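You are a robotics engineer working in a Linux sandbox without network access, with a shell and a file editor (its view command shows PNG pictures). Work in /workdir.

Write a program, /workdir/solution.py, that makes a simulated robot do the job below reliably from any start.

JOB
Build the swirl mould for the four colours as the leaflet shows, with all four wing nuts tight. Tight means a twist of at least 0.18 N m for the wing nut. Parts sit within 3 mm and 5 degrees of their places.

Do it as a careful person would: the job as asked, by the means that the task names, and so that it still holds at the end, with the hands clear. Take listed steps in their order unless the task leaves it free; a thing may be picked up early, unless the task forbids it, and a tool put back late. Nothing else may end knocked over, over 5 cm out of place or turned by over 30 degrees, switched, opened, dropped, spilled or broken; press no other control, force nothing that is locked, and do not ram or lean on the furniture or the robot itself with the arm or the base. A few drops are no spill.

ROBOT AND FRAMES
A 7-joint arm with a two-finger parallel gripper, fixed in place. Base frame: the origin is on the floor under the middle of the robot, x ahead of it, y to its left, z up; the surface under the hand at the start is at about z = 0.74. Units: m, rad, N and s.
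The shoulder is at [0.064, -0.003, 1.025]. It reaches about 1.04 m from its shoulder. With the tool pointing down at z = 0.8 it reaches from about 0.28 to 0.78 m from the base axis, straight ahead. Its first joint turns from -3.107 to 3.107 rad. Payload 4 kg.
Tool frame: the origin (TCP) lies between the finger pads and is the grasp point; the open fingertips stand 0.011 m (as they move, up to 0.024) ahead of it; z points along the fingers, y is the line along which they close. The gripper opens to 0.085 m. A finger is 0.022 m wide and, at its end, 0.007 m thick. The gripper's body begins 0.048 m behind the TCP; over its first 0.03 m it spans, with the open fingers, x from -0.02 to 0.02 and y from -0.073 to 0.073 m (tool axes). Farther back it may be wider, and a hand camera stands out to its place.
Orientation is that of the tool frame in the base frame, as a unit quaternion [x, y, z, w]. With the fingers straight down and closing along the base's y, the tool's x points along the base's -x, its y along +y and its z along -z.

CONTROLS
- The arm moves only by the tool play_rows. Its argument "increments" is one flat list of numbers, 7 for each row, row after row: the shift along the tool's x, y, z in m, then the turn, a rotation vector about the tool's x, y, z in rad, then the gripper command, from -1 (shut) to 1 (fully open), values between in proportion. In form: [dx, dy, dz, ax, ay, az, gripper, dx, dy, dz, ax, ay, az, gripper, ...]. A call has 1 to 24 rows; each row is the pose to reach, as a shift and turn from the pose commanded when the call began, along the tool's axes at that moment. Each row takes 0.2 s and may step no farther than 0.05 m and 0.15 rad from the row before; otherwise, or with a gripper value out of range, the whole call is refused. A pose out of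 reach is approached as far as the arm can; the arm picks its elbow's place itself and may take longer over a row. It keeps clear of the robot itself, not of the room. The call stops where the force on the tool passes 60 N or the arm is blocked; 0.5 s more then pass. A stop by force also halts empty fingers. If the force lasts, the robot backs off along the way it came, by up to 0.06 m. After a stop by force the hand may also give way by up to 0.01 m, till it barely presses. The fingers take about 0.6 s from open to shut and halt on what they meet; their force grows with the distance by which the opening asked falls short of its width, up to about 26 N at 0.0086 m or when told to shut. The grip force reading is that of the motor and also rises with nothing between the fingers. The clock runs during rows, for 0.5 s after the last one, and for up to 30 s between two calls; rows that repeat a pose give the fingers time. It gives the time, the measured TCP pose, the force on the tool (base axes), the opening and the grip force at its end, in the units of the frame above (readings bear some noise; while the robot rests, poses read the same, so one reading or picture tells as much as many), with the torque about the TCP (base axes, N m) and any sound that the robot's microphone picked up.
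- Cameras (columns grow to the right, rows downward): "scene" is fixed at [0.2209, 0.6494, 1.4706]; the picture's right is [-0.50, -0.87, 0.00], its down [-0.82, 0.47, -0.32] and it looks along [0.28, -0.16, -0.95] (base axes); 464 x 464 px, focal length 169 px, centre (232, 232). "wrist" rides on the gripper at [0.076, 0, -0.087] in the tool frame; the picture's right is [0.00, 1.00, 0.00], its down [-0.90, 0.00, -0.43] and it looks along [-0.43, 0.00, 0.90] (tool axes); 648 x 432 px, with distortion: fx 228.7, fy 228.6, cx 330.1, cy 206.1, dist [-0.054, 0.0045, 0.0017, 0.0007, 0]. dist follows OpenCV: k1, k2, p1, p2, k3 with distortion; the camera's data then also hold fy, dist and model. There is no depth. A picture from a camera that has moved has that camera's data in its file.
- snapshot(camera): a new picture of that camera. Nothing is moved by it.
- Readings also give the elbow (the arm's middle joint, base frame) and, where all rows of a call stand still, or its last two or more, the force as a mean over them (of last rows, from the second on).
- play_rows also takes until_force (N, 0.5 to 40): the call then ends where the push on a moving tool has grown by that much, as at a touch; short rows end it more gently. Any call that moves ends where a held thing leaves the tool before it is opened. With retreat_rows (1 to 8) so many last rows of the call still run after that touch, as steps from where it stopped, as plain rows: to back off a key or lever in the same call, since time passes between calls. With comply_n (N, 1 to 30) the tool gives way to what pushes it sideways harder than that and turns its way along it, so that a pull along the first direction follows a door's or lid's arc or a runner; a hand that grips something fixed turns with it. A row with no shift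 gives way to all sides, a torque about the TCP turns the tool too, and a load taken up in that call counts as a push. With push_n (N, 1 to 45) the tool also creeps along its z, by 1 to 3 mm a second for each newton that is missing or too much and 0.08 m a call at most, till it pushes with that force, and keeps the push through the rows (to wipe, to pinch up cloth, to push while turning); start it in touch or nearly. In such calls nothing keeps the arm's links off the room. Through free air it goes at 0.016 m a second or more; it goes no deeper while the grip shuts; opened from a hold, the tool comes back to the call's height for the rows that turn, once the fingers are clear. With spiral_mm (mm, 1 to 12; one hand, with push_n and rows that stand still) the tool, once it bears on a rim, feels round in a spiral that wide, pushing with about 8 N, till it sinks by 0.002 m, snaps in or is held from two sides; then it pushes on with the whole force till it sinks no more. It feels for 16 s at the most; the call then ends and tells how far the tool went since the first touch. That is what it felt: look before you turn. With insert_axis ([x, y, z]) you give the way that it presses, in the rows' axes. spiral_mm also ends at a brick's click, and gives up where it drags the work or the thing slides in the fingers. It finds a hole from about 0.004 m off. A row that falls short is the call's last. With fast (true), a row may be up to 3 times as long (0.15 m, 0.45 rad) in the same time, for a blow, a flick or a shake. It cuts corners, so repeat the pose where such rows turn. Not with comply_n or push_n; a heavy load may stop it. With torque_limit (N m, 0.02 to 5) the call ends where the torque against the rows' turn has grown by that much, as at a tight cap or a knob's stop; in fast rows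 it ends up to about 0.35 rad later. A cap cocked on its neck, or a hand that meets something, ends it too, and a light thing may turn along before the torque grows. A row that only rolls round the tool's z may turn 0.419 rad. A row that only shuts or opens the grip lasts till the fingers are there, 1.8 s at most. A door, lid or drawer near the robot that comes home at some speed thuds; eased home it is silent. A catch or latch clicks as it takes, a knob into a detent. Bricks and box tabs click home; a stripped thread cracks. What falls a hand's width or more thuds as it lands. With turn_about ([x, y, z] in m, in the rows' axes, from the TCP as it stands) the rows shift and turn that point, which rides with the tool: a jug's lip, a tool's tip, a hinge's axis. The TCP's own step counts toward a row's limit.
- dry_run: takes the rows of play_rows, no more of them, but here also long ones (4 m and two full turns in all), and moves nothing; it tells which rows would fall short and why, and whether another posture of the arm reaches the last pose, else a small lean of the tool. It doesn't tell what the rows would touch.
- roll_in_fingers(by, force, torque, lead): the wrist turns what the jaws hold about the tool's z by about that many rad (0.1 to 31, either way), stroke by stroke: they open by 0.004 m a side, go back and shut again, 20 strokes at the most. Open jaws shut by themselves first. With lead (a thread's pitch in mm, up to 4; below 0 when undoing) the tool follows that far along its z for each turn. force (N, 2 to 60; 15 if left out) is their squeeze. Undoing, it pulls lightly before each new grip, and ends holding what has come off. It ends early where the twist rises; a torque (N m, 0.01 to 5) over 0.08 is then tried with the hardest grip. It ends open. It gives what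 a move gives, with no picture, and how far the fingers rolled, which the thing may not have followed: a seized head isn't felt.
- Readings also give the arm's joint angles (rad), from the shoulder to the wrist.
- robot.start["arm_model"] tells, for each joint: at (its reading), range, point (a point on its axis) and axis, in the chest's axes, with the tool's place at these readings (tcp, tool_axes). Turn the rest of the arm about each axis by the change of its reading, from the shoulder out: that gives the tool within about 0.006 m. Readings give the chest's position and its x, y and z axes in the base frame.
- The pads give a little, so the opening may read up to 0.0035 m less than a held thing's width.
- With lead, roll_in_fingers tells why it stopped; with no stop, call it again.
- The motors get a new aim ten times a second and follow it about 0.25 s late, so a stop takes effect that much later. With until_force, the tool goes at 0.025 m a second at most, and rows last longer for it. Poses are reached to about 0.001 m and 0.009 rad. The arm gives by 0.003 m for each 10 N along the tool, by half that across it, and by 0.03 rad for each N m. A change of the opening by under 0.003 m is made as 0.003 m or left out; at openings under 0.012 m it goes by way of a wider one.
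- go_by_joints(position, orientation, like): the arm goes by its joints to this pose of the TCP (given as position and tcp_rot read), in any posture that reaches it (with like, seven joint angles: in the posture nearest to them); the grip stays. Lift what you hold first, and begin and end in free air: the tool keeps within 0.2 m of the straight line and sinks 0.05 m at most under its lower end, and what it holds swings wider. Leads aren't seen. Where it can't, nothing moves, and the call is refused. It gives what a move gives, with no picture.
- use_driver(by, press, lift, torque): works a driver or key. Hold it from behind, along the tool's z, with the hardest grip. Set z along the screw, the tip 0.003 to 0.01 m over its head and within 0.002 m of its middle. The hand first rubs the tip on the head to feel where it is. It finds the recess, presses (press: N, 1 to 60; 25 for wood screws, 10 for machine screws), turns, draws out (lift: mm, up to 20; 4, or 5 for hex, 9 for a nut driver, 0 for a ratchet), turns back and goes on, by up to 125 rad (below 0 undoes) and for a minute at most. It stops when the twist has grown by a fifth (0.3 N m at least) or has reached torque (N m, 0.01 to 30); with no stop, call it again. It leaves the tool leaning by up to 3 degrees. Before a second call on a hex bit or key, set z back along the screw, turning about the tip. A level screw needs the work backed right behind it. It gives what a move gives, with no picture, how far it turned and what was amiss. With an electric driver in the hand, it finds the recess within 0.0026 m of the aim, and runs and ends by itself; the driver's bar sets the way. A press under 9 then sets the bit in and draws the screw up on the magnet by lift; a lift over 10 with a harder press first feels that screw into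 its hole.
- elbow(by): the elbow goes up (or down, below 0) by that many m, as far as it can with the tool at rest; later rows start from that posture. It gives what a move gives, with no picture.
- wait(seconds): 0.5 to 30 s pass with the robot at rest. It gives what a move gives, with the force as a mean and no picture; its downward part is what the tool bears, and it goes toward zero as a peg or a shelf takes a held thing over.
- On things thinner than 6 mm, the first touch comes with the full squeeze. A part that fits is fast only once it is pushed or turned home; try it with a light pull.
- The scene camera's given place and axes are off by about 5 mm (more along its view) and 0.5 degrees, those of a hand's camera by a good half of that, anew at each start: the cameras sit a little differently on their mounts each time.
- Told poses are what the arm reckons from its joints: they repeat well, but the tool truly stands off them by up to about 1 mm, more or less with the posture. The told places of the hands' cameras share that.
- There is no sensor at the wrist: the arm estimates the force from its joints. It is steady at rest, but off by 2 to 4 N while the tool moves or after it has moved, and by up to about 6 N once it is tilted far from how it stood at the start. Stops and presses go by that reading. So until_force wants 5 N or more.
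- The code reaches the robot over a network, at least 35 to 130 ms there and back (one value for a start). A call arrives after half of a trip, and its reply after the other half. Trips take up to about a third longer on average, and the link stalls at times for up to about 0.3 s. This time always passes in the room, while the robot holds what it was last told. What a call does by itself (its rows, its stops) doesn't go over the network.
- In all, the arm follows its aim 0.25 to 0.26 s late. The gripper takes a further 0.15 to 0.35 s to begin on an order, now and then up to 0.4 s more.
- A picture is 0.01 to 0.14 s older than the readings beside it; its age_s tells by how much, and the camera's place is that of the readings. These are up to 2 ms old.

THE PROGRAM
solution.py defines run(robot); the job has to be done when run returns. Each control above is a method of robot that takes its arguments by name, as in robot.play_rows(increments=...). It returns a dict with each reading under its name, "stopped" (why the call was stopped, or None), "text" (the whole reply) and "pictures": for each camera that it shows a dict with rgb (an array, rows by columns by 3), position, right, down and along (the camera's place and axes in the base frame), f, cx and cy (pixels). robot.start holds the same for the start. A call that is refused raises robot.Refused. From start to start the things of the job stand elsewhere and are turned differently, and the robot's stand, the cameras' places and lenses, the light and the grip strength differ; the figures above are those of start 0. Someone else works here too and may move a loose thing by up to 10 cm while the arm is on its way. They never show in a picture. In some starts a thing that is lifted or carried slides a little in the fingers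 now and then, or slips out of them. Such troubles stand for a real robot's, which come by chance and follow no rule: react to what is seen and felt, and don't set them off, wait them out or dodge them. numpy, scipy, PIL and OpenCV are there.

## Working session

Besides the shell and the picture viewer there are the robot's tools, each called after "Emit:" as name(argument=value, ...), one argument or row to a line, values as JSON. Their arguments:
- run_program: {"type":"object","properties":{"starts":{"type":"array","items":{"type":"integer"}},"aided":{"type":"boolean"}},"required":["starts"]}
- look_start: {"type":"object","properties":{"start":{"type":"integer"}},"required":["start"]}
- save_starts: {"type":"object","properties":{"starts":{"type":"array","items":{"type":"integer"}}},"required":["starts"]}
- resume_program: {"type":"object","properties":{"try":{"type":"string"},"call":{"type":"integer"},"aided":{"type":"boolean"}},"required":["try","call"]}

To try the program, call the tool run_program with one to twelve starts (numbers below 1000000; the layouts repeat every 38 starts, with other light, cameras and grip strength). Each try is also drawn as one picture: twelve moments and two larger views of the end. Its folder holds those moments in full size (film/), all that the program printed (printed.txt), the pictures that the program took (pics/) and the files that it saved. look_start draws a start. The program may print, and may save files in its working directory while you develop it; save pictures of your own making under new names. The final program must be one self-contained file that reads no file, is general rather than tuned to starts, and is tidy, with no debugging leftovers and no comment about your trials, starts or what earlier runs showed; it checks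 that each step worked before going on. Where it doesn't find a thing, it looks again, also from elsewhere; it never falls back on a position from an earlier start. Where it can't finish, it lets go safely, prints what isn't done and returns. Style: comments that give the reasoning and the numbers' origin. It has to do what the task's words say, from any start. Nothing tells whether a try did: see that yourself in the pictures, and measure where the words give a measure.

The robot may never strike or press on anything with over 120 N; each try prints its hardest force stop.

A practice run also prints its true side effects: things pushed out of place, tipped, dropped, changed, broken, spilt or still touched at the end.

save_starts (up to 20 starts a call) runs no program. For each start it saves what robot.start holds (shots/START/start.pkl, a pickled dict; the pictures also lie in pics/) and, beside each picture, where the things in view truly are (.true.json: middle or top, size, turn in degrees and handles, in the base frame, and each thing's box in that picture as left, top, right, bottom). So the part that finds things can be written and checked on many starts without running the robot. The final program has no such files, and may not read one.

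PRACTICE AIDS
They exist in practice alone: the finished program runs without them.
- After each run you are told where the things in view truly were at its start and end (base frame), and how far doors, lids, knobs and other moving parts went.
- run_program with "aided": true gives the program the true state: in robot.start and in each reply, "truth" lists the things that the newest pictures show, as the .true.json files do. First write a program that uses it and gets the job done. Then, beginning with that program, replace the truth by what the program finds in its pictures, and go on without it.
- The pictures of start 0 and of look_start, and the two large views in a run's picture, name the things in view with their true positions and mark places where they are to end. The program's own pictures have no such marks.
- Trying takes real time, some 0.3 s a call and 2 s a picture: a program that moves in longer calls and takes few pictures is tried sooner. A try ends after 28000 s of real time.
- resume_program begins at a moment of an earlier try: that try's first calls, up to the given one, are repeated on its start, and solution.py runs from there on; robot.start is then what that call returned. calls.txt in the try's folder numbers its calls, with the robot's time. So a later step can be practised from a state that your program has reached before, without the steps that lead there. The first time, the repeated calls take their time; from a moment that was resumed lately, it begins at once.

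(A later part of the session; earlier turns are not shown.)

```bash
cd /workdir; cat src/00_head.py src/10_geometry.py src/20_arm.py
```

```text
"""Builds the swirl mould as its leaflet shows."""

import itertools
import math
from collections import namedtuple

import cv2
import numpy as np
from scipy.spatial.transform import Rotation


class Trouble(Exception):
    """A step did not go as planned. The builder then looks again and plans anew."""


# ---------------------------------------------------------------------------
# Geometry. A pose is a 4 x 4 matrix; lengths are in m and angles in rad.
# ---------------------------------------------------------------------------

MM = 0.001
DEG = np.pi / 180
UP = np.array([0.0, 0.0, 1.0])


def pose(position=(0, 0, 0), turn=(0, 0, 0)):
    """Pose from a position and a rotation vector."""
    T = np.eye(4)
    T[:3, :3] = cv2.Rodrigues(np.asarray(turn, float))[0]
    T[:3, 3] = position
    return T


def shift(x=0.0, y=0.0, z=0.0):
    return pose((x, y, z))


def turn_x(angle):
    return pose(turn=(angle, 0, 0))


def turn_y(angle):
    return pose(turn=(0, angle, 0))


def turn_z(angle):
    return pose(turn=(0, 0, angle))


def inv(T):
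    out = np.eye(4)
    out[:3, :3] = T[:3, :3].T
    out[:3, 3] = -T[:3, :3].T @ T[:3, 3]
    return out


def carry(T, points):
    """Points taken from the frame T into the frame that T is given in."""
    return np.asarray(points) @ T[:3, :3].T + T[:3, 3]


def rotvec(T):
    return Rotation.from_matrix(T[:3, :3]).as_rotvec()


def moved(T, offset):
    """T shifted by an offset given in the outer frame."""
    return pose(offset) @ T


def at_height(T, z):
    return moved(T, (0, 0, z - T[2, 3]))


def between(A, B, share):
    """Pose that lies this share of the way from A to B."""
    step = inv(A) @ B
    return A @ pose(share * step[:3, 3], share * rotvec(step))


def gap(A, B):
    """Distance and angle between two poses."""
    step = inv(A) @ B
    return np.linalg.norm(step[:3, 3]), np.linalg.norm(rotvec(step))


def heading(vector):
    return np.arctan2(vector[1], vector[0])


def wrap(angle):
    return (angle + np.pi) % (2 * np.pi) - np.pi


def unit(vectors):
    return vectors / np.maximum(np.linalg.norm(vectors, axis=-1, keepdims=True), 1e-12)


def spaced(low, high, step):
    """Evenly spaced values from low to high, no farther apart than step."""
    return np.linspace(low, high, max(2, int(np.ceil((high - low) / step)) + 1))


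def hand_pose(position, yaw, lean=0.0):
    """Tool pointing down, the camera looking towards yaw; lean tips the fingers that way too."""
    return pose(position, (0, 0, yaw)) @ turn_y(np.pi - lean)


# ---------------------------------------------------------------------------
# The arm: what it can reach, and the calls that move it.
# ---------------------------------------------------------------------------

# From the arm model: where the first two axes cross, then the lengths up to the TCP.
SHOULDER = np.array([0.06, 0.0, 1.025])
UPPER_ARM, FOREARM, HAND = 0.4208, 0.3143, 0.3095
# The joints' ranges, drawn in so that plans keep off the stops and off a straight elbow or wrist.
JOINT_LOW = np.array([-2.9, -1.0, -2.9, 0.38, -2.6, 0.2, -2.95])
JOINT_HIGH = np.array([2.9, 2.1, 2.9, 2.45, 2.6, 1.98, 2.95])
WIDEST = 0.085
MOST_ROWS = 24
ROW_SHIFT, ROW_TURN = 0.045, 0.14  # a little under what one row may step
AIM_SHIFT, AIM_TURN = 0.6 * MM, 0.35 * DEG  # the arm rounds its aim by up to this much


def joints(T):
    """Joint angles that reach the tool pose with the elbow straight up, or None."""
    x, y, z = (T[:3, 3] - HAND * T[:3, 2] - SHOULDER).tolist()
    bend = (x * x + y * y + z * z - UPPER_ARM**2 - FOREARM**2) / (2 * UPPER_ARM * FOREARM)
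    if abs(bend) > 1:
        return None
    swing, elbow = math.atan2(y, x), math.acos(bend)
    pitch = math.atan2(math.hypot(x, y), z) - math.atan2(FOREARM * math.sin(elbow), UPPER_ARM + FOREARM * bend)
    a, b, c, d = math.cos(swing), math.sin(swing), math.cos(pitch + elbow), math.sin(pitch + elbow)
    rest = np.array([[a * c, b * c, -d], [-b, a, 0], [a * d, b * d, c]]) @ T[:3, :3]
    angles = np.array([swing, pitch, 0.0, elbow, math.atan2(-rest[1, 2], rest[0, 2]),
                       math.atan2(math.hypot(*rest[:2, 2]), rest[2, 2]), math.atan2(rest[2, 1], rest[2, 0])])
    return angles if ((JOINT_LOW < angles) & (angles < JOINT_HIGH)).all() else None


def to_polar(T):
    """A tool pose as azimuth, radius, height, roll and two tilts, all about the first joint's axis.

    The roll is close to the last joint's angle: 0 with the camera on the far side. So a straight
    line in these numbers neither crosses that joint's stop nor cuts in towards the robot.
    """
    out = T[:3, 3] - SHOULDER
    local = turn_z(-heading(out)) @ T
    tilt = unit(np.cross(-UP, local[:3, 2])) * np.arccos(np.clip(-local[2, 2], -1, 1))
    roll = heading((pose(turn=-tilt) @ local)[:3, 0])
    return np.array([heading(out), np.hypot(*out[:2]), T[2, 3], roll, *tilt[:2]])


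def from_polar(azimuth, radius, height, roll, tilt_x=0.0, tilt_y=0.0):
    return (shift(*SHOULDER[:2]) @ turn_z(azimuth) @ pose((radius, 0, height), (tilt_x, tilt_y, 0))
            @ turn_z(roll) @ turn_x(np.pi))


def arc(A, B):
    """Poses from A to B along an arc about the robot."""
    a, b = to_polar(A), to_polar(B)
    return [from_polar(*(a + share * (b - a))) for share in spaced(0, 1, 0.1 / max(np.abs(b - a).max(), 0.1))]


def rows_along(stops, step=ROW_SHIFT):
    """Rows through a chain of poses. They start and end gently, and peak at 1.3 times the mean speed."""
    times = np.cumsum([0] + [max(far / step, angle / ROW_TURN, 1e-6) for far, angle in map(gap, stops, stops[1:])])
    even = np.linspace(0, 1, int(1.3 * times[-1]) + 2)[1:]
    places = np.interp(times[-1] * (even - 0.3 * np.sin(2 * np.pi * even) / (2 * np.pi)), times, range(len(stops)))
    legs = np.minimum(places.astype(int), len(stops) - 2)
    return [between(stops[leg], stops[leg + 1], place - leg) for leg, place in zip(legs, places)]


def nearest_on(path, T):
    """The pose on a path that lies nearest to T. After a stop, the command stands there."""
    poses = [between(A, B, share) for A, B in zip(path, path[1:])
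             for share in spaced(0, 1, 0.25 * MM / max(gap(A, B)[0], 0.05 * gap(A, B)[1], MM))]
    return min(poses, key=lambda P: np.linalg.norm(P[:3, 3] - T[:3, 3]) + 0.05 * np.abs(P - T)[:3, :3].max())


class Arm:
    """Keeps track of the measured pose and of the commanded one, from which all rows count."""

    def __init__(self, robot):
        self.robot = robot
        self.jaws = WIDEST
        self.read(robot.start)
        self.aim = self.tcp

    def read(self, reply):
        self.reply = reply
        self.tcp = pose(reply["position"], Rotation.from_quat(reply["tcp_rot"]).as_rotvec())
        self.opening = reply["opening"]
        self.force = np.array(reply["force"])

    def call(self, control, **arguments):
        """Runs a control that leaves the arm at a pose of its own choosing."""
        self.read(control(**arguments))
        self.aim = self.tcp
        return self.reply["stopped"]

    def play(self, poses, jaws=None, **options):
        """Goes through the poses. Returns why the arm stopped early, or None."""
        if jaws is not None:
            self.jaws = float(np.clip(jaws, 0, WIDEST))
        for first in range(0, len(poses), MOST_ROWS):
            batch = poses[first:first + MOST_ROWS]
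            steps = [inv(self.aim) @ T for T in batch]
            rows = [[*step[:3, 3], *rotvec(step), 2 * self.jaws / WIDEST - 1] for step in steps]
            start = self.aim
            stopped = self.call(self.robot.play_rows, increments=np.ravel(rows).tolist(), **options)
            if stopped:
                self.aim = nearest_on([start, *batch], self.tcp)
                return stopped
            self.aim = batch[-1]
        return None

    def sync(self):
        """In free air the command lies within the rounding of the measured pose; this draws the record to it."""
        offset = np.clip(self.aim[:3, 3] - self.tcp[:3, 3], -AIM_SHIFT, AIM_SHIFT)
        turn = np.clip(rotvec(inv(self.tcp) @ self.aim), -AIM_TURN, AIM_TURN)
        self.aim = moved(self.tcp @ pose(turn=turn), offset)

    def go(self, target, jaws=None, step=ROW_SHIFT, **options):
        return self.play(rows_along([self.aim, target], step), jaws, **options)

    def set_jaws(self, jaws):
        """The fingers start up to 0.75 s late and take 0.6 s, hence the repeated rows."""
        return self.play([self.aim] * 5, jaws)
```

```bash
cd /workdir; cat src/30_shapes.py src/40_vision.py
```

```text
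# ---------------------------------------------------------------------------
# Shapes. Sizes are written in mm, as measured on the parts in close pictures.
# A set of boxes is an array k x 5 x 3: three axes, the centre and the half sizes.
# ---------------------------------------------------------------------------

TABLE = 0.74
NO_BOXES = np.zeros((0, 5, 3))


def box(x, y, z):
    """One box from its spans along the three axes, in mm."""
    low, high = np.sort([x, y, z]).T * MM
    return np.vstack([np.eye(3), (low + high) / 2, (high - low) / 2])[None]


def placed(boxes, T):
    out = boxes.copy()
    out[:, :4] = boxes[:, :4] @ T[:3, :3].T
    out[:, 3] += T[:3, 3]
    return out


def corners(boxes):
    signs = np.array(list(itertools.product((-1, 1), repeat=3)))
    return (boxes[:, None, 3] + (signs * boxes[:, None, 4]) @ boxes[:, :3]).reshape(-1, 3)


def clearance(A, B, most=0.03):
    """Least gap between two sets of boxes by separating axes, counted up to most. Below 0 they overlap."""
    offset = B[None, :, 3] - A[:, None, 3]
    radii = np.linalg.norm(A[:, 4], axis=1)
    outside = np.abs(np.einsum("abk,bik->abi", offset, B[:, :3])) - B[None, :, 4]
    i, j = np.nonzero(outside.max(2) - radii[:, None] < most)
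    if not len(i):
        return most
    a, b = A[i], B[j]
    across = np.cross(a[:, :3, None], b[:, None, :3]).reshape(-1, 9, 3)
    across = np.where(np.linalg.norm(across, axis=2, keepdims=True) > 1e-3, unit(across), a[:, :1])
    axes = np.concatenate([a[:, :3], b[:, :3], across], axis=1)
    spans = sum((np.abs(axes @ c[:, :3].transpose(0, 2, 1)) * c[:, None, 4]).sum(2) for c in (a, b))
    return min(most, (np.abs((axes * offset[i, j, None]).sum(2)) - spans).max(1).min())


def hidden(points, eye, boxes):
    """Which points have a box between them and the eye."""
    if not len(points) or not len(boxes):
        return np.zeros(len(points), bool)
    start = np.einsum("kij,kj->ki", boxes[:, :3], eye - boxes[:, 3])[..., None].astype(np.float32)
    way = (boxes[:, :3] @ (points - eye).T).astype(np.float32) + 1e-9
    half = (boxes[:, 4, :, None] - 0.2 * MM).astype(np.float32)
    one, other = (-half - start) / way, (half - start) / way
    enter, leave = np.minimum(one, other).max(1), np.maximum(one, other).min(1)
    return ((enter < leave) & (enter < 1) & (leave > 0)).any(0)


class Shape:
    """A rigid thing: boxes that enclose it, and samples of its edges and faces to find it by.

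    Its origin lies under its middle as it stands in the mould, with x along its length.
    """

    def __init__(self, name, tint, step):
        self.name, self.tint, self.step = name, tint, step
        self.boxes = NO_BOXES
        self.cores = NO_BOXES  # boxes that hide its own edges: those of a rod lie inside it
        self.edges = np.zeros((0, 4, 3))  # point, tangent, and the normals of the two faces that meet there
        self.radii = np.zeros(0)  # not 0 for a rod's outline, which lies that far to the side of the point
        self.faces = np.zeros((0, 2, 3))  # point and normal

    def add_edges(self, points, tangent, one, other, radius=0.0):
        rows = np.stack(np.broadcast_arrays(np.asarray(points) * MM, tangent, one, other), axis=1)
        self.edges = np.vstack([self.edges, rows])
        self.radii = np.append(self.radii, np.full(len(rows), radius * MM))

    def add_line(self, start, end, one, other, radius=0.0):
        count = max(1, round(np.linalg.norm(end - start) / self.step))
        self.add_edges(start + np.outer((np.arange(count) + 0.5) / count, end - start), unit(end - start),
                       one, other, radius)

    def block(self, x, y, z, seen=True):
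        """A box. Where it is to be seen, its faces are sampled for their colour."""
        new = box(x, y, z)
        self.boxes, self.cores = np.vstack([self.boxes, new]), np.vstack([self.cores, new])
        if seen:
            centre, half = new[0, 3:]
            counts = np.ceil(half / MM / self.step).astype(int)
            ticks = [h * ((2 * np.arange(n) + 1) / n - 1) for h, n in zip(half, counts)]
            for axis, side in itertools.product(range(3), (-1, 1)):
                grid = itertools.product(*ticks[:axis], [side * half[axis]], *ticks[axis + 1:])
                self.faces = np.vstack([self.faces, [(centre + p, side * np.eye(3)[axis]) for p in grid]])
        return self

    def prism(self, outline, span, on_edge=False):
        """Edges of an outline, given anticlockwise in (x, y) and drawn along z; on_edge: in (x, z), along y."""
        frame = np.array([[1, 0, 0], [0, 0, 1], [0, -1, 0]]) if on_edge else np.eye(3)
        flat = np.array(outline, float) @ frame[:2]
        sides = unit(np.roll(flat, -1, 0) - flat)
        normals = np.cross(sides, frame[2])
        low, high = np.outer(span, frame[2])
        for i, (start, end) in enumerate(zip(flat, np.roll(flat, -1, 0))):
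            self.add_line(start + low, end + low, normals[i], -frame[2])
            self.add_line(start + high, end + high, normals[i], frame[2])
            if sides[i - 1] @ normals[i] > 0.8:  # a sharp outer corner
                self.add_line(start + low, start + high, normals[i - 1], normals[i])
        return self

    def ring(self, x, y, z, diameter, facing, hole=True):
        """The rim of a hole or of a rod's end, in a face that looks up (1) or down (-1)."""
        angles = np.linspace(0, 2 * np.pi, max(10, round(6 * diameter / self.step)), endpoint=False)
        out = np.c_[np.cos(angles), np.sin(angles), 0 * angles]
        self.add_edges((x, y, z) + out * diameter / 2, np.cross(UP, out), facing * UP, facing * UP if hole else out)
        return self

    def bore(self, x, y, z, diameter):
        return self.ring(x, y, z[0], diameter, -1).ring(x, y, z[1], diameter, 1)

    def rod(self, x, y, z, diameter, seen=True):
        radius = diameter / 2
        for side in (-1, 1):
            self.add_line(np.array([x, y, z[0]], float), np.array([x, y, z[1]], float), UP, UP, side * radius)
        if seen:
            self.faces = np.vstack([self.faces, [(np.array([x, y, h]) * MM, 0 * UP) for h in spaced(*z, self.step)]])
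        self.block((x - radius, x + radius), (y - radius, y + radius), z, seen=False)
        self.cores[-1, 4, :2] *= 0.7
        return self

    def slab(self, length, width, z, notches=()):
        """A centred block with notches (middle, width, depth) in its +y side."""
        x, y = length / 2, width / 2
        outline = [(-x, -y), (x, -y), (x, y)]
        for middle, wide, deep in sorted(notches, reverse=True):
            outline += [(middle + wide / 2, y), (middle + wide / 2, y - deep),
                        (middle - wide / 2, y - deep), (middle - wide / 2, y)]
        return self.block((-x, x), (-y, y), z).prism(outline + [(-x, y)], z)

    def holder(self, x, y, width, length, top):
        """A block that stands on a board."""
        x0, x1, y0, y1 = x - width / 2, x + width / 2, y - length / 2, y + length / 2
        self.block((x0, x1), (y0, y1), (BOARD_TOP, top), seen=False)
        return self.prism([(x0, y0), (x1, y0), (x1, y1), (x0, y1)], (BOARD_TOP, top))


def mirrored(outline):
    return [(-x, z) for x, z in reversed(outline)]


BOARD_TOP, PLATE, WALL_HEIGHT, STUD_TOP = 8, 20, 70, 112
STUD_X, ROW_Y, END_X, PITCH = 126, 52, 110, 21
STUDS = list(itertools.product((-STUD_X, STUD_X), (-ROW_Y, ROW_Y)))

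BASE = Shape("base", "grey", 8).slab(290, 132, (0, PLATE)).ring(0, ROW_Y, PLATE, 11, 1).ring(0, -ROW_Y, PLATE, 11, 1)
for stud in STUDS:
    BASE.rod(*stud, (PLATE, 87), 5, seen=False).rod(*stud, (87, STUD_TOP), 6, seen=False)
    BASE.ring(*stud, STUD_TOP, 4.5, 1, hole=False)

WALL = Shape("wall", "white", 6).slab(282, 20, (0, WALL_HEIGHT), [(-END_X, 14.6, 5), (END_X, 14.6, 5)])
WALL.bore(-STUD_X, 0, (0, WALL_HEIGHT), 8).bore(STUD_X, 0, (0, WALL_HEIGHT), 8).bore(0, 0, (0, WALL_HEIGHT), 12)

PIN = Shape("pin", "brass", 3).rod(0, 0, (0, 100), 10)
for z, facing in ((0, -1), (100, 1)):  # both ends are chamfered by 1 mm
    PIN.ring(0, 0, z, 8, facing).ring(0, 0, z - facing, 10, facing, hole=False)

END = Shape("end", "pink", 4).slab(92, 12, (0, WALL_HEIGHT), [(x, 5.5, 5) for x in (-PITCH, 0, PITCH)])

TAB_X = 58
DIVIDER = Shape("divider", "teal", 5).block((-108, 108), (-1.5, 1.5), (0, 70)).block((39, 77), (-1.5, 1.5), (70, 96))
DIVIDER.prism([(-108, 0), (108, 0), (108, 70), (77, 70), (77, 92), (73, 96), (43, 96), (39, 92), (39, 70), (-108, 70)],
              (-1.5, 1.5), on_edge=True)

COMB = Shape("comb", "black", 4).slab(126, 22, (17, 28)).bore(-ROW_Y, 0, (17, 28), 11.6).bore(ROW_Y, 0, (17, 28), 11.6)
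for tooth in np.array([-1.5, -0.5, 0.5, 1.5]) * PITCH:
    COMB.block((tooth - 8.25, tooth + 8.25), (-11, 11), (0, 17))
    COMB.prism([(tooth + x, z) for x, z in [(-8.25, 17), (-8.25, 4), (-5, 0), (5, 0), (8.25, 4), (8.25, 17)]],
               (-11, 11), on_edge=True)

BAR = Shape("bar", "steel", 4).slab(126, 30, (0, 8)).bore(-ROW_Y, 0, (0, 8), 8).bore(ROW_Y, 0, (0, 8), 8)

WING = [(7, 3.5), (11, 5), (17.3, 13), (17.3, 17.5), (14.5, 20.8), (9.5, 19), (6.3, 11)]
NUT = Shape("nut", "steel", 2).rod(0, 0, (0, 10.3), 14.6).bore(0, 0, (0, 10.3), 6)
NUT.ring(0, 0, 0, 14.6, -1, hole=False).ring(0, 0, 10.3, 14.6, 1, hole=False)
for side, wing in ((1, WING), (-1, mirrored(WING))):
    NUT.block((8 * side, 17.3 * side), (-1.5, 1.5), (10, 20)).prism(wing, (-1.5, 1.5), on_edge=True)

# The parts come on two boards, whose holders stand in the fingers' way.
WALL_BOARD, DIVIDER_BOARD = (Shape(name, "slate", 10).slab(250, 300, (0, BOARD_TOP)) for name in ("wall board", "divider board"))
for y in (-115, -55):
    WALL_BOARD.rod(95, y, (BOARD_TOP, 34), 19, seen=False).ring(95, y, 34, 11, 1)
for y in (-75, 75):
    WALL_BOARD.holder(35, y, 19, 60, 18)
for x, y in itertools.product((27, 65, 103), (-70, 70)):
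    DIVIDER_BOARD.holder(x, y, 14, 20, 26)
for x in (-95, -30):
    DIVIDER_BOARD.block((x - 10, x + 10), (30, 110), (BOARD_TOP, 16), seen=False)
    for y in (-110, -50):
        DIVIDER_BOARD.block((x - 2, x + 2), (y - 2, y + 2), (BOARD_TOP, 18), seen=False)

# The leaflet's sheet, drawn flat with its lower edge on the x axis. Only its foot stands out against the table.
LEAFLET = Shape("leaflet", "paper", 10).block((-210, 210), (0, 100), (-4, 0)).block((-210, 210), (100, 320), (-4, 0), seen=False)
for start, end, out in (((-210, 0), (210, 0), (0, -1)), ((210, 0), (210, 100), (1, 0)), ((-210, 0), (-210, 100), (-1, 0))):
    LEAFLET.add_line(np.r_[start, 0.0], np.r_[end, 0.0], np.r_[out, 0.0], UP)


TABLE_TOP = Shape("table", "wood", 40).slab(800, 1330, (-30, 0))


def fingertip(opening):
    """How far the tips stand ahead of the TCP: 11 mm when open, then more as the 57.5 mm links swing in."""
    return 0.011 + np.sqrt(0.0575**2 - (opening / 2 - 0.0057) ** 2) - 0.0441


def fingers(opening):
    """Boxes of both fingers in the tool frame: pad's end, pad's back, knuckle, inner links and the slanted outer link."""
    inner, tip = opening / 2 / MM, fingertip(opening) / MM
    knuckle = np.array([0, inner + 26, tip - 51])
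    crank = np.array([0, 57 + 5 * opening / WIDEST, -64 - 23 * opening / WIDEST])
    link = knuckle - crank
    finger = np.vstack([box((-11, 11), (inner, inner + 7.5), (tip - 10, tip)),
                        box((-11, 11), (inner, inner + 14), (tip - 37, tip - 10)),
                        box((-20, 20), (inner, inner + 32), (tip - 57, tip - 37)),
                        box((-20, 20), (0, inner + 26), (-70, -48)), box((-20, 20), (0, 66), (-98, crank[2])),
                        placed(box((-14, 14), (-7, 7), (0, np.linalg.norm(link))),
                               pose(crank * MM, (np.arctan2(-link[1], link[2]), 0, 0)))])
    return np.vstack([finger, placed(finger, turn_z(np.pi))])


def pads(opening):
    """The two pads as the hand camera sees them: 22 x 37.5 x 6.5, with rounded corners at the tip."""
    inner, tip = opening / 2 / MM, fingertip(opening) / MM
    shape = Shape("pads", "black", 2)
    for span in ((inner, inner + 6.5), (-inner - 6.5, -inner)):
        shape.prism([(-11, tip - 37.5), (11, tip - 37.5), (11, tip - 2), (9, tip), (-9, tip), (-11, tip - 2)], span, True)
        shape.block((-10, 10), span, (tip - 37.5, tip - 1), seen=False)
    return shape


# Behind the fingers: the gripper's body with its plug, the wrist with its own camera housing, the hand camera.
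BODY = np.vstack([box((-38, 38), (-43, 43), (-150, -68)), box((-56, -28), (-30, 30), (-125, -80)),
                  box((-46, 46), (-46, 46), (-360, -150)), box((38, 85), (-65, 65), (-185, -140))])
CAMERA = box((30, 105), (-35, 35), (-122, -78))


def hand(opening):
    return np.vstack([fingers(opening), BODY, CAMERA])


# ---------------------------------------------------------------------------
# Seeing: pictures from the hand camera, and the fit of a shape's edges to them.
# ---------------------------------------------------------------------------


def sample(image, pixels, how=cv2.INTER_LINEAR):
    """Values of an image at a two-dimensional array of (column, row) pairs."""
    return cv2.remap(image, pixels.astype(np.float32), None, how, borderMode=cv2.BORDER_REPLICATE)


class Picture:
    def __init__(self, data, tool, opening, mount):
        self.rgb = np.asarray(data["rgb"], np.float32)
        self.focal = np.array([data["f"], data.get("fy", data["f"])])
        self.centre = np.array([data["cx"], data["cy"]]) - 0.5  # told from the first pixel's corner
        self.distortion = data.get("dist", np.zeros(5))
        self.tool, self.opening = tool, opening
        self.hand = placed(np.vstack([fingers(opening), BODY]), self.tool)
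        self.set_mount(mount)

    def set_mount(self, mount):
        self.place = self.tool @ mount
        self.eye = self.place[:3, 3]

    def project(self, points):
        """Pixels of points in the base frame. Points behind or far beside the camera land off the picture."""
        local = (points - self.eye) @ self.place[:3, :3]
        x, y = np.moveaxis(np.clip(local[..., :2] / np.maximum(local[..., 2:], 1e-3), -2.2, 2.2), -1, 0)
        k1, k2, p1, p2 = self.distortion[:4]
        square = x * x + y * y
        radial = 1 + square * (k1 + k2 * square)
        bent = np.stack([x * radial + 2 * p1 * x * y + p2 * (square + 2 * x * x),
                         y * radial + 2 * p2 * x * y + p1 * (square + 2 * y * y)], axis=-1)
        return bent * self.focal + self.centre

    def inside(self, pixels, margin=3):
        rows, columns = self.rgb.shape[:2]
        return np.all((pixels > margin) & (pixels < (columns - 1 - margin, rows - 1 - margin)), axis=-1)


def camera_place(data):
    axes = np.c_[data["right"], data["down"], data["along"]]
    return pose(data["position"], Rotation.from_matrix(axes).as_rotvec())


def seen_edges(shape, T, picture, others):
    """Points and tangents, in the shape's frame, of the edges that the picture should show."""
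    points, tangents, one, other = shape.edges.transpose(1, 0, 2)
    sight = unit(carry(inv(T), picture.eye) - points)
    sideways = np.cross(tangents, sight)
    points = points + shape.radii[:, None] * unit(sideways)
    # A face seen at under 3 degrees, or an edge seen end on, gives no line of its own.
    keep = (np.maximum((one * sight).sum(1), (other * sight).sum(1)) > 0.05) | (shape.radii != 0)
    keep &= (np.linalg.norm(sideways, axis=1) > 0.2) & picture.inside(picture.project(carry(T, points)))
    boxes = np.vstack([placed(shape.cores, T), others, NO_BOXES if shape.name == "pads" else picture.hand])
    lifted = points + 1.5 * MM * sight
    keep[keep] = ~hidden(carry(T, lifted[keep]), picture.eye, boxes)
    return points[keep], tangents[keep]


PROFILE_STEP = 0.25  # px


class Trace:
    """One picture's contrast across a shape's edges, and how each edge moves as the shape does."""

    def __init__(self, picture, points, tangents, frame, reach):
        self.pixels = picture.project(points)
        along = unit(picture.project(points + 0.1 * MM * tangents) - self.pixels)
        self.across = along[:, ::-1] * (1, -1)
        moves = picture.project(points + 0.1 * MM * np.eye(3)[:, None]) - self.pixels
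        self.pull = (moves * self.across).sum(2).T / (0.1 * MM)
        self.points = points
        self.rates = self.rates_in(frame)
        self.offsets = np.arange(-reach, reach + 1e-6, PROFILE_STEP)
        taps = np.arange(-reach - 0.5, reach + 0.5 + 1e-6, PROFILE_STEP)
        line = self.pixels[:, None] + taps[:, None] * self.across[:, None]
        profile = sum(sample(picture.rgb, line + k * along[:, None], cv2.INTER_CUBIC) for k in (-1, 0, 1)) / 3
        change = np.linalg.norm(profile[:, 4:] - profile[:, :-4], axis=2)
        # Contrast is taken against the brightness, so that dark parts count too.
        self.contrast = change / (profile[:, 2:-2].mean(2) + 40)
        self.change = change

    def rates_in(self, frame):
        """Pixels that each edge moves for a shift along, or a turn about, the axes of a frame."""
        axes = frame[:3, :3]
        return np.hstack([self.pull @ axes, np.cross(self.points - frame[:3, 3], self.pull) @ axes])

    def peaks(self):
        """Offset of the edge nearest to each sample, in px, and its contrast."""
        rows = np.arange(len(self.change))
        last = len(self.offsets) - 2
        at = np.argmax(self.change * np.exp(-0.5 * (self.offsets / self.offsets[-1]) ** 2), axis=1).clip(1, last)
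        for _ in range(3):
            at = (at + np.argmax(self.change[rows[:, None], at[:, None] + (-1, 0, 1)], axis=1) - 1).clip(1, last)
        before, top, after = self.change[rows[:, None], at[:, None] + (-1, 0, 1)].T
        fine = np.clip(0.5 * (before - after) / np.minimum(before - 2 * top + after, -1e-6), -1, 1)
        return self.offsets[at] + PROFILE_STEP * fine, self.contrast[rows, at] * (top >= np.maximum(before, after))


Fit = namedtuple("Fit", "pose support count")
FAINT = 0.09  # contrast of an edge that is just told from the grain


def settle(lines, change, spread):
    """One step of least squares. Faint edges and those far from the model count little."""
    rates = np.vstack([line.rates for line in lines]) * spread
    offsets, contrast = np.hstack([line.peaks() for line in lines])
    weighted = rates.T * contrast**2 / (contrast**2 + FAINT**2) / (1 + (offsets / (0.3 * lines[0].offsets[-1])) ** 2)
    return change + spread * np.linalg.solve(weighted @ rates + np.eye(len(spread)), weighted @ offsets - change / spread)


def best_change(lines, spread):
    """The change, within the spread, that brings most contrast under the edges: a narrowing random search."""
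    rates = np.vstack([line.rates for line in lines])
    contrast = np.vstack([line.contrast for line in lines])
    some = slice(None, None, len(rates) // 500 + 1)
    rates, merit = rates[some], (contrast / (contrast + 2 * FAINT))[some]
    merit[:, [0, -1]] = 0
    rows, middle = np.arange(len(rates)), merit.shape[1] // 2
    random = np.random.default_rng(0)
    best = np.zeros((1, len(spread)))
    for scale in (1.0, 0.4, 0.15):
        trials = np.vstack([best, random.normal(best[random.integers(len(best), size=1200)], scale)])
        at = np.rint((trials * spread) @ rates.T / PROFILE_STEP + middle).astype(int).clip(0, 2 * middle)
        best = trials[np.argsort(0.002 * (trials**2).sum(1) - merit[rows, at].mean(1))[:12]]
    return best[0] * spread


def fit(shape, T, pictures, others, spread, frame=None, search=6):
    """Lays the shape's edges on the pictures, starting from the pose T.

    spread holds how far T may be off: three shifts and three turns in the given frame, or else
    about the shape's middle. A search over that range, up to `search` px, picks the right lines; least squares
    then settles on them. support is the share of the expected edges that were found in place.
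    """
    spread = np.asarray(spread, float)
    if frame is None:
        frame = pose(carry(T, corners(shape.boxes).mean(0)))
    seen = [(picture, *seen_edges(shape, T, picture, others)) for picture in pictures]
    seen = [entry for entry in seen if len(entry[1]) >= 6]
    if not seen:
        return Fit(T, 0.0, 0)

    def posed(change):
        return frame @ pose(change[:3], change[3:]) @ inv(frame) @ T

    def traces(change, reach):
        now = posed(change)
        return [Trace(picture, carry(now, points), tangents @ now[:3, :3].T, frame, reach)
                for picture, points, tangents in seen]

    change = best_change(traces(np.zeros(6), search), spread) if search else np.zeros(6)
    for reach in (2.5, 1.75, 1.5):
        change = settle(traces(change, reach), change, spread)
    lines = traces(change, 1.5)
    offsets, contrast = np.hstack([line.peaks() for line in lines])
    return Fit(posed(settle(lines, change, spread)), np.mean((np.abs(offsets) < 0.8) & (contrast > FAINT)), len(offsets))


def calibrate(pictures, mount, base=None, others=NO_BOXES):
    """The camera's true place on the hand, from pictures taken with open jaws.

    The finger pads fix where it sits. The base, which lies flat and stays put from one picture to
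    the next, fixes how it is turned. The unknowns are six for the mount and six for the base.
    """
    spread = np.array([4 * MM] * 3 + [0.4 * DEG] * 3 + [5 * MM, 5 * MM, 1 * MM, 0.03 * DEG, 0.03 * DEG, 1 * DEG])
    change = np.zeros(12)
    shape = pads(pictures[0].opening)
    for reach in (12, 2.5, 2.5, 1.75, 1.5, 1.5):
        blocks = []
        for picture in pictures:
            picture.set_mount(mount @ pose(change[:3], change[3:6]))
            targets = [(shape, picture.tool, NO_BOXES, 0)]
            if base is not None:
                targets.append((BASE, base @ pose(change[6:9], change[9:]), others, 1))
            for target, T, boxes, loose in targets:
                points, tangents = seen_edges(target, T, picture, boxes)
                if len(points) > 20:
                    line = Trace(picture, carry(T, points), tangents @ T[:3, :3].T, T, reach)
                    line.rates = np.hstack([-line.rates_in(picture.place), loose * line.rates])
                    blocks.append(line)
        change = settle(blocks, change, spread) if reach < 3 else best_change(blocks, spread / 2)
    return mount @ pose(change[:3], change[3:6])
```

```bash
cd /workdir; cat src/45_find.py src/55_stock.py
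```

```text
# ---------------------------------------------------------------------------
# Finding: colour tells roughly where a thing is, then its edges tell exactly.
# ---------------------------------------------------------------------------

# Colours count against the table's wood, which takes out the light and the camera's cast.
# Each is log(R/G) and log(G/B), how far the two may be off, and the range of log(G).
TINTS = {
    "wood": (0.0, 0.0, 0.16, -1.0, 0.4),
    "slate": (-0.33, -0.48, 0.09, -0.9, -0.08),
    "paper": (-0.17, -0.28, 0.11, -0.05, 1.0),
    "grey": (-0.22, -0.37, 0.09, -0.15, 0.3),
    "white": (-0.19, -0.32, 0.11, 0.15, 1.0),
    "steel": (-0.19, -0.32, 0.11, -0.35, 1.0),
    "black": (-0.19, -0.32, 0.13, -1.6, -0.45),
    "pink": (0.42, -0.55, 0.3, -1.6, 0.4),
    "teal": (-1.4, -0.36, 0.75, -1.6, 0.5),
    "brass": (0.08, 0.75, 0.55, -1.2, 0.8),
    "purple": (-0.02, -0.72, 0.17, -1.2, 0.2),
}
COLOURED = ("pink", "teal", "brass")  # these show on shaded sides as well; the others on lit tops only
LAYER = 6 * MM


def colours(picture):
    light = np.log(cv2.GaussianBlur(picture.rgb, (0, 0), 0.6) + 4)
    return np.dstack([light[..., 0] - light[..., 1], light[..., 1] - light[..., 2], light[..., 1]])


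def wood_colour(pictures):
    """The wood is by far the largest warm-coloured thing in view."""
    pixels = np.vstack([colours(picture)[::3, ::3].reshape(-1, 3) for picture in pictures])
    return np.median(pixels[np.all((pixels[:, :2] > (0.08, 0.15)) & (pixels[:, :2] < (0.6, 0.75)), axis=1)], axis=0)


def likeness(colour, tint):
    """How much each pixel looks like a tint, from 0 to 1. "bare" is wood or board, and "edge" is any contrast."""
    if tint == "something":
        return 1 - likeness(colour, "bare")
    if tint == "bare":
        return np.maximum(likeness(colour, "wood"), likeness(colour, "slate"))
    if tint == "edge":
        light = np.exp(colour[..., 2])
        slope = np.hypot(*np.gradient(light)) / (light + 0.25)
        return slope / (slope + 0.06)
    red, yellow, width, darkest, brightest = TINTS[tint]
    off = np.hypot(colour[..., 0] - red, colour[..., 1] - yellow) / width
    lit = np.minimum(colour[..., 2] - darkest, brightest - colour[..., 2]) / 0.15 + 0.5
    return np.clip(lit, 0, 1) / (1 + off**6)


def probes(shape, T):
    """What a shape should show from above, as (tint, points): its colour, its upper edges, and the ground beside it."""
    points, normals = shape.faces.transpose(1, 0, 2)
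    inner = carry(T, points[normals @ T[2, :3] > (-0.5 if shape.tint in COLOURED else 0.5)])
    points, _, one, other = (shape.edges[shape.radii == 0] @ T[:3, :3].T).transpose(1, 0, 2)
    points, out = points + T[:3, 3], (one + other) * (1, 1, 0)
    upper = points[np.maximum(one[:, 2], other[:, 2]) > 0.5]
    outer = (points + max(4, shape.step * 0.7) * MM * unit(out))[np.linalg.norm(out, axis=1) > 0.3]
    boxes = placed(shape.boxes, T)
    apart = (np.abs(np.einsum("nbk,bik->nbi", outer[:, None] - boxes[:, 3], boxes[:, :3])) - boxes[:, 4]).max(2).min(1)
    outer = outer[(apart > 2 * MM) & (outer[:, 2] > inner[:, 2].min() - 10 * MM)]
    ground = {"wood": "paper", "slate": "wood"}.get(shape.tint, "bare")
    random = np.random.default_rng(0)
    return [(tint, random.permutation(points)[:70]) for tint, points in ((shape.tint, inner), ("edge", upper), (ground, outer))]


class Survey:
    """Pictures of one area from several sides, less what known things cover in them."""

    def __init__(self, pictures, wood, area, half, cell):
        self.pictures, self.area, self.half, self.cell = pictures, area, np.array(half), cell
        self.colours = [(colours(picture) - own).astype(np.float32)
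                        for picture, own in zip(pictures, np.broadcast_to(wood, (len(pictures), 3)))]
        self.open = [np.pad(np.ones(np.subtract(picture.rgb.shape[:2], 4), np.float32), 2) for picture in pictures]
        self.images = {}
        for picture, mask in zip(pictures, self.open):
            self.blank(picture, mask, picture.hand[:-3])
        grid = np.stack(np.meshgrid(*(np.arange(-h, h, cell) for h in half), [0], indexing="ij"), -1)[:, :, 0]
        self.floor = carry(at_height(area, 0), grid)

    @staticmethod
    def blank(picture, mask, boxes):
        for ends in corners(boxes).reshape(-1, 8, 3):
            outline = cv2.convexHull(np.rint(picture.project((ends[:, None] + ends) / 2)).astype(np.int32).reshape(-1, 2))
            cv2.fillConvexPoly(mask, outline, 0)
            cv2.polylines(mask, [outline], True, 0, 3)

    def cover(self, boxes):
        self.images = {}
        for picture, mask in zip(self.pictures, self.open):
            self.blank(picture, mask, boxes)

    def share(self, tint, points):
        """In what share of the pictures a 2-D array of points shows a tint. Unseen points count as undecided."""
        if tint not in self.images:
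            self.images[tint] = [np.dstack([likeness(colour, tint) * mask, mask]) for colour, mask in zip(self.colours, self.open)]
        total = sum(sample(image, picture.project(points)) for picture, image in zip(self.pictures, self.images[tint]))
        return (total[..., 0] + 0.1) / (total[..., 1] + 0.3)

    def score(self, shape, T):
        return np.mean([self.share(tint, points[None]).mean() for tint, points in probes(shape, T)])

    def search(self, shape, lying, count):
        """The best places for a shape that lies so, over all shifts and turns on the table: (score, pose) pairs."""
        sets = probes(shape, lying)
        points = np.vstack([points for _, points in sets])
        weights = np.hstack([np.full(len(points), 1 / len(points) / len(sets), np.float32) for _, points in sets])
        keys = [(tint, round(z / LAYER)) for tint, points in sets for z in points[:, 2]]
        layers = sorted(set(keys))
        layer = np.array([layers.index(key) for key in keys])
        centre = points[np.argmin(np.linalg.norm(sets[0][1] - sets[0][1].mean(0), axis=1))] * (1, 1, 0)
        size = np.linalg.norm((points - centre)[:, :2], axis=1).max()
        rim = int(size / self.cell) + 2
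        volume = np.pad([self.share(tint, self.floor + points[layer == i, 2].mean() * UP) for i, (tint, _) in enumerate(layers)],
                        ((0, 0), (rim, rim), (rim, rim)))
        stride = max(1, round(shape.step * 0.6 * MM / self.cell))
        cells = np.argwhere(volume[np.unique(layer[:len(sets[0][1])])].max(0)[::stride, ::stride] > 0.4) * stride
        yaws = np.linspace(0, 2 * np.pi, max(24, int(6 * size / stride / self.cell)), endpoint=False)
        scores = np.zeros((len(cells), len(yaws)))
        for i, yaw in enumerate(yaws):
            steps = np.rint(carry(turn_z(yaw), points - centre)[:, :2] / self.cell).astype(int)
            offsets = (layer * volume.shape[1] + steps[:, 0]) * volume.shape[2] + steps[:, 1]
            scores[:, i] = volume.take((cells @ (volume.shape[2], 1))[:, None] + offsets) @ weights
        found = []
        while len(found) < count and scores.max(initial=0) > 0.05:
            best, i = np.unravel_index(scores.argmax(), scores.shape)
            spot = at_height(self.area, 0) @ shift(*((cells[best] - rim) * self.cell - self.half))
            found.append((scores[best, i], spot @ turn_z(yaws[i]) @ pose(-centre) @ lying))
            scores[np.linalg.norm(cells - cells[best], axis=1) * self.cell < 0.02] = 0
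        return found


def resting(shape, T, height=TABLE):
    """T raised or lowered till the shape's lowest corner is at this height."""
    return moved(T, (height - corners(placed(shape.boxes, T))[:, 2].min()) * UP)


def middle(shape, T):
    return carry(T, (corners(shape.boxes).min(0) + corners(shape.boxes).max(0)) / 2)


def about_middle(shape, T, turn):
    """T turned about the shape's middle by a rotation vector in the outer frame."""
    return pose(middle(shape, T), turn) @ pose(-middle(shape, T)) @ T


def farthest(shape, A, B):
    """How far a shape's corners lie apart at most between two poses."""
    points = corners(shape.boxes)
    return np.linalg.norm(carry(A, points) - carry(B, points), axis=1).max()


def settled(shape, T):
    """Most things lie flat on the table, on a board or on its rails, which are 8 mm apart in height."""
    axis = T[:3, np.argmax(np.abs(T[2, :3]))]
    flat = about_middle(shape, T, np.cross(axis * np.sign(axis[2]), UP))
    level = (flat[2, 3] - resting(shape, flat)[2, 3]) / (BOARD_TOP * MM)
    flat = resting(shape, flat, TABLE + max(0, round(level)) * BOARD_TOP * MM)
    return flat if farthest(shape, T, flat) < 3.5 * MM else T


def spread(side, up, tilt, turn):
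    """How far a pose may be off, from mm and degrees."""
    return np.array([side * MM, side * MM, up * MM, tilt * DEG, tilt * DEG, turn * DEG])


def lying(shape, *turns):
    """Poses of a shape, turned about its length by so many degrees, halfway between table and board."""
    return [resting(shape, turn_x(turn * DEG), TABLE + BOARD_TOP * MM / 2) for turn in turns]


# How many there are of each thing, how they may lie, and how far off their colour may put them.
# Large things come first, as they hide small ones; the boards come last, as things lie on them.
Kind = namedtuple("Kind", "count poses spread")
KINDS = {
    LEAFLET: Kind(1, [shift(z=TABLE + 3 * MM) @ turn_x(55 * DEG)], spread(8, 1, 0.5, 2)),
    BASE: Kind(1, [shift(z=TABLE)], spread(4, 0.3, 0.05, 1.5)),
    WALL: Kind(2, lying(WALL, 0, 90, -90), spread(4, 4, 1, 1.5)),
    DIVIDER: Kind(3, lying(DIVIDER, 0, 90, -90), spread(4, 4, 1, 1.5)),
    END: Kind(2, lying(END, 0, 90, -90), spread(4, 4, 1.5, 4)),
    PIN: Kind(2, lying(PIN, 0, 90), spread(3, 4, 2, 3)),
    COMB: Kind(1, lying(COMB, 0, 90, 180), spread(4, 4, 2, 3)),
    BAR: Kind(2, [shift(z=TABLE + 0.016)] + lying(BAR, 0), spread(4, 4, 1.5, 3)),
    NUT: Kind(4, lying(NUT, 0, 90, 125), spread(3, 4, 8, 10)),
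    DIVIDER_BOARD: Kind(1, [shift(z=TABLE)], spread(5, 0.3, 0.05, 2)),
    WALL_BOARD: Kind(1, [shift(z=TABLE)], spread(5, 0.3, 0.05, 2)),
}
Sighting = namedtuple("Sighting", "merit pose")
CONVINCING = 0.98  # colour score plus edge support: real things come to 1.0 or more, chance matches to 0.95 or less


def sighting(survey, shape, T, others, play):
    """The better fit of a shape near T, this way round or the other."""
    fits = [fit(shape, about_middle(shape, T, turn * UP), survey.pictures, others, play) for turn in (0, np.pi)]
    return max((Sighting(one.support + survey.score(shape, one.pose), one.pose) for one in fits), key=lambda seen: seen.merit)


def find(survey, shape, kind, others):
    """Poses of up to kind.count things of one shape, the clearest first."""
    guesses = [guess for T in kind.poses for guess in survey.search(shape, T, 3 * kind.count + 3)]
    guesses = sorted(guesses, key=lambda guess: -guess[0])[:3 * kind.count + 1]
    found = []
    for merit, T in sorted((sighting(survey, shape, T, others, kind.spread) for _, T in guesses), key=lambda seen: -seen.merit):
        if merit > CONVINCING and all(clearance(placed(shape.boxes, T), placed(shape.boxes, old)) > -MM for old in found):
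            found.append(T)
    return found[:kind.count]


# ---------------------------------------------------------------------------
# Taking stock: from a round of pictures to the things on the table.
# ---------------------------------------------------------------------------


def find_table(pictures, wood):
    """The pose of the table's top, with x pointing away from the robot."""
    survey = Survey(pictures, wood, shift(*SHOULDER[:2], TABLE), (1.4, 1.4), 0.012)
    guesses = survey.search(TABLE_TOP, shift(z=TABLE), 1)
    if not guesses:
        raise Trouble("the table is not in sight")
    T = fit(TABLE_TOP, guesses[0][1], pictures, NO_BOXES, spread(15, 0.5, 0.05, 1.5)).pose
    return T if (T[:3, 3] - SHOULDER) @ T[:3, 0] > 0 else T @ turn_z(np.pi)


def joined(things, T):
    """Several things as one shape with its origin at T."""
    whole = Shape("mould", "something", 6)
    for thing in things:
        local = inv(T) @ thing.pose
        edges, faces = thing.shape.edges @ local[:3, :3].T, thing.shape.faces @ local[:3, :3].T
        edges[:, 0] += local[:3, 3]
        faces[:, 0] += local[:3, 3]
        whole.edges, whole.faces = np.vstack([whole.edges, edges]), np.vstack([whole.faces, faces])
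        whole.radii = np.append(whole.radii, thing.shape.radii)
        whole.boxes = whole.cores = np.vstack([whole.cores, placed(thing.shape.cores, local)])
    return whole


def find_mould(survey, world):
    """Finds the base, or the mould as far as it is built, and clears the world of everything else."""
    others = np.vstack([NO_BOXES] + [thing.boxes for thing in world.all_of(LEAFLET)])
    built = world.built()
    shape = joined(built, world.base.pose) if len(built) > 1 else BASE
    found = find(survey, shape, KINDS[BASE], others)
    if not found:
        raise Trouble("the mould is not in sight")
    if len(built) > 1:
        world.move_mould(min(found[0], found[0] @ turn_z(np.pi), key=lambda T: gap(T, world.base.pose)[1]))
    else:
        world.things = world.loose() + [Thing(BASE, found[0], np.eye(4))]


def take_stock(world, pictures, wood):
    """Finds everything anew. Only what is built in is remembered."""
    survey = Survey(pictures, wood, world.table, TABLE_HALF - 5 * MM, 3 * MM)
    world.things = world.built()
    for shape, kind in KINDS.items():
        if shape is BASE:
            find_mould(survey, world)
        else:
            wanted = kind._replace(count=kind.count - len(world.built(shape)))
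            world.things += [Thing(shape, T) for T in (find(survey, shape, wanted, world.boxes()) if wanted.count else [])]
        for thing in world.built() if shape is BASE else world.loose(shape):
            survey.cover(thing.boxes)
    # Now that it is known what hides what, each fit is worth doing again.
    for thing in world.loose():
        if thing.shape in GRASPS:
            again = fit(thing.shape, thing.pose, pictures, world.boxes(thing), KINDS[thing.shape].spread, search=0)
            thing.pose = settled(thing.shape, again.pose)
    cloth = survey.floor[survey.share("purple", survey.floor + (TABLE + 5 * MM) * UP) > 0.7]
    world.cloth = cloth[::10] + TABLE * UP
```

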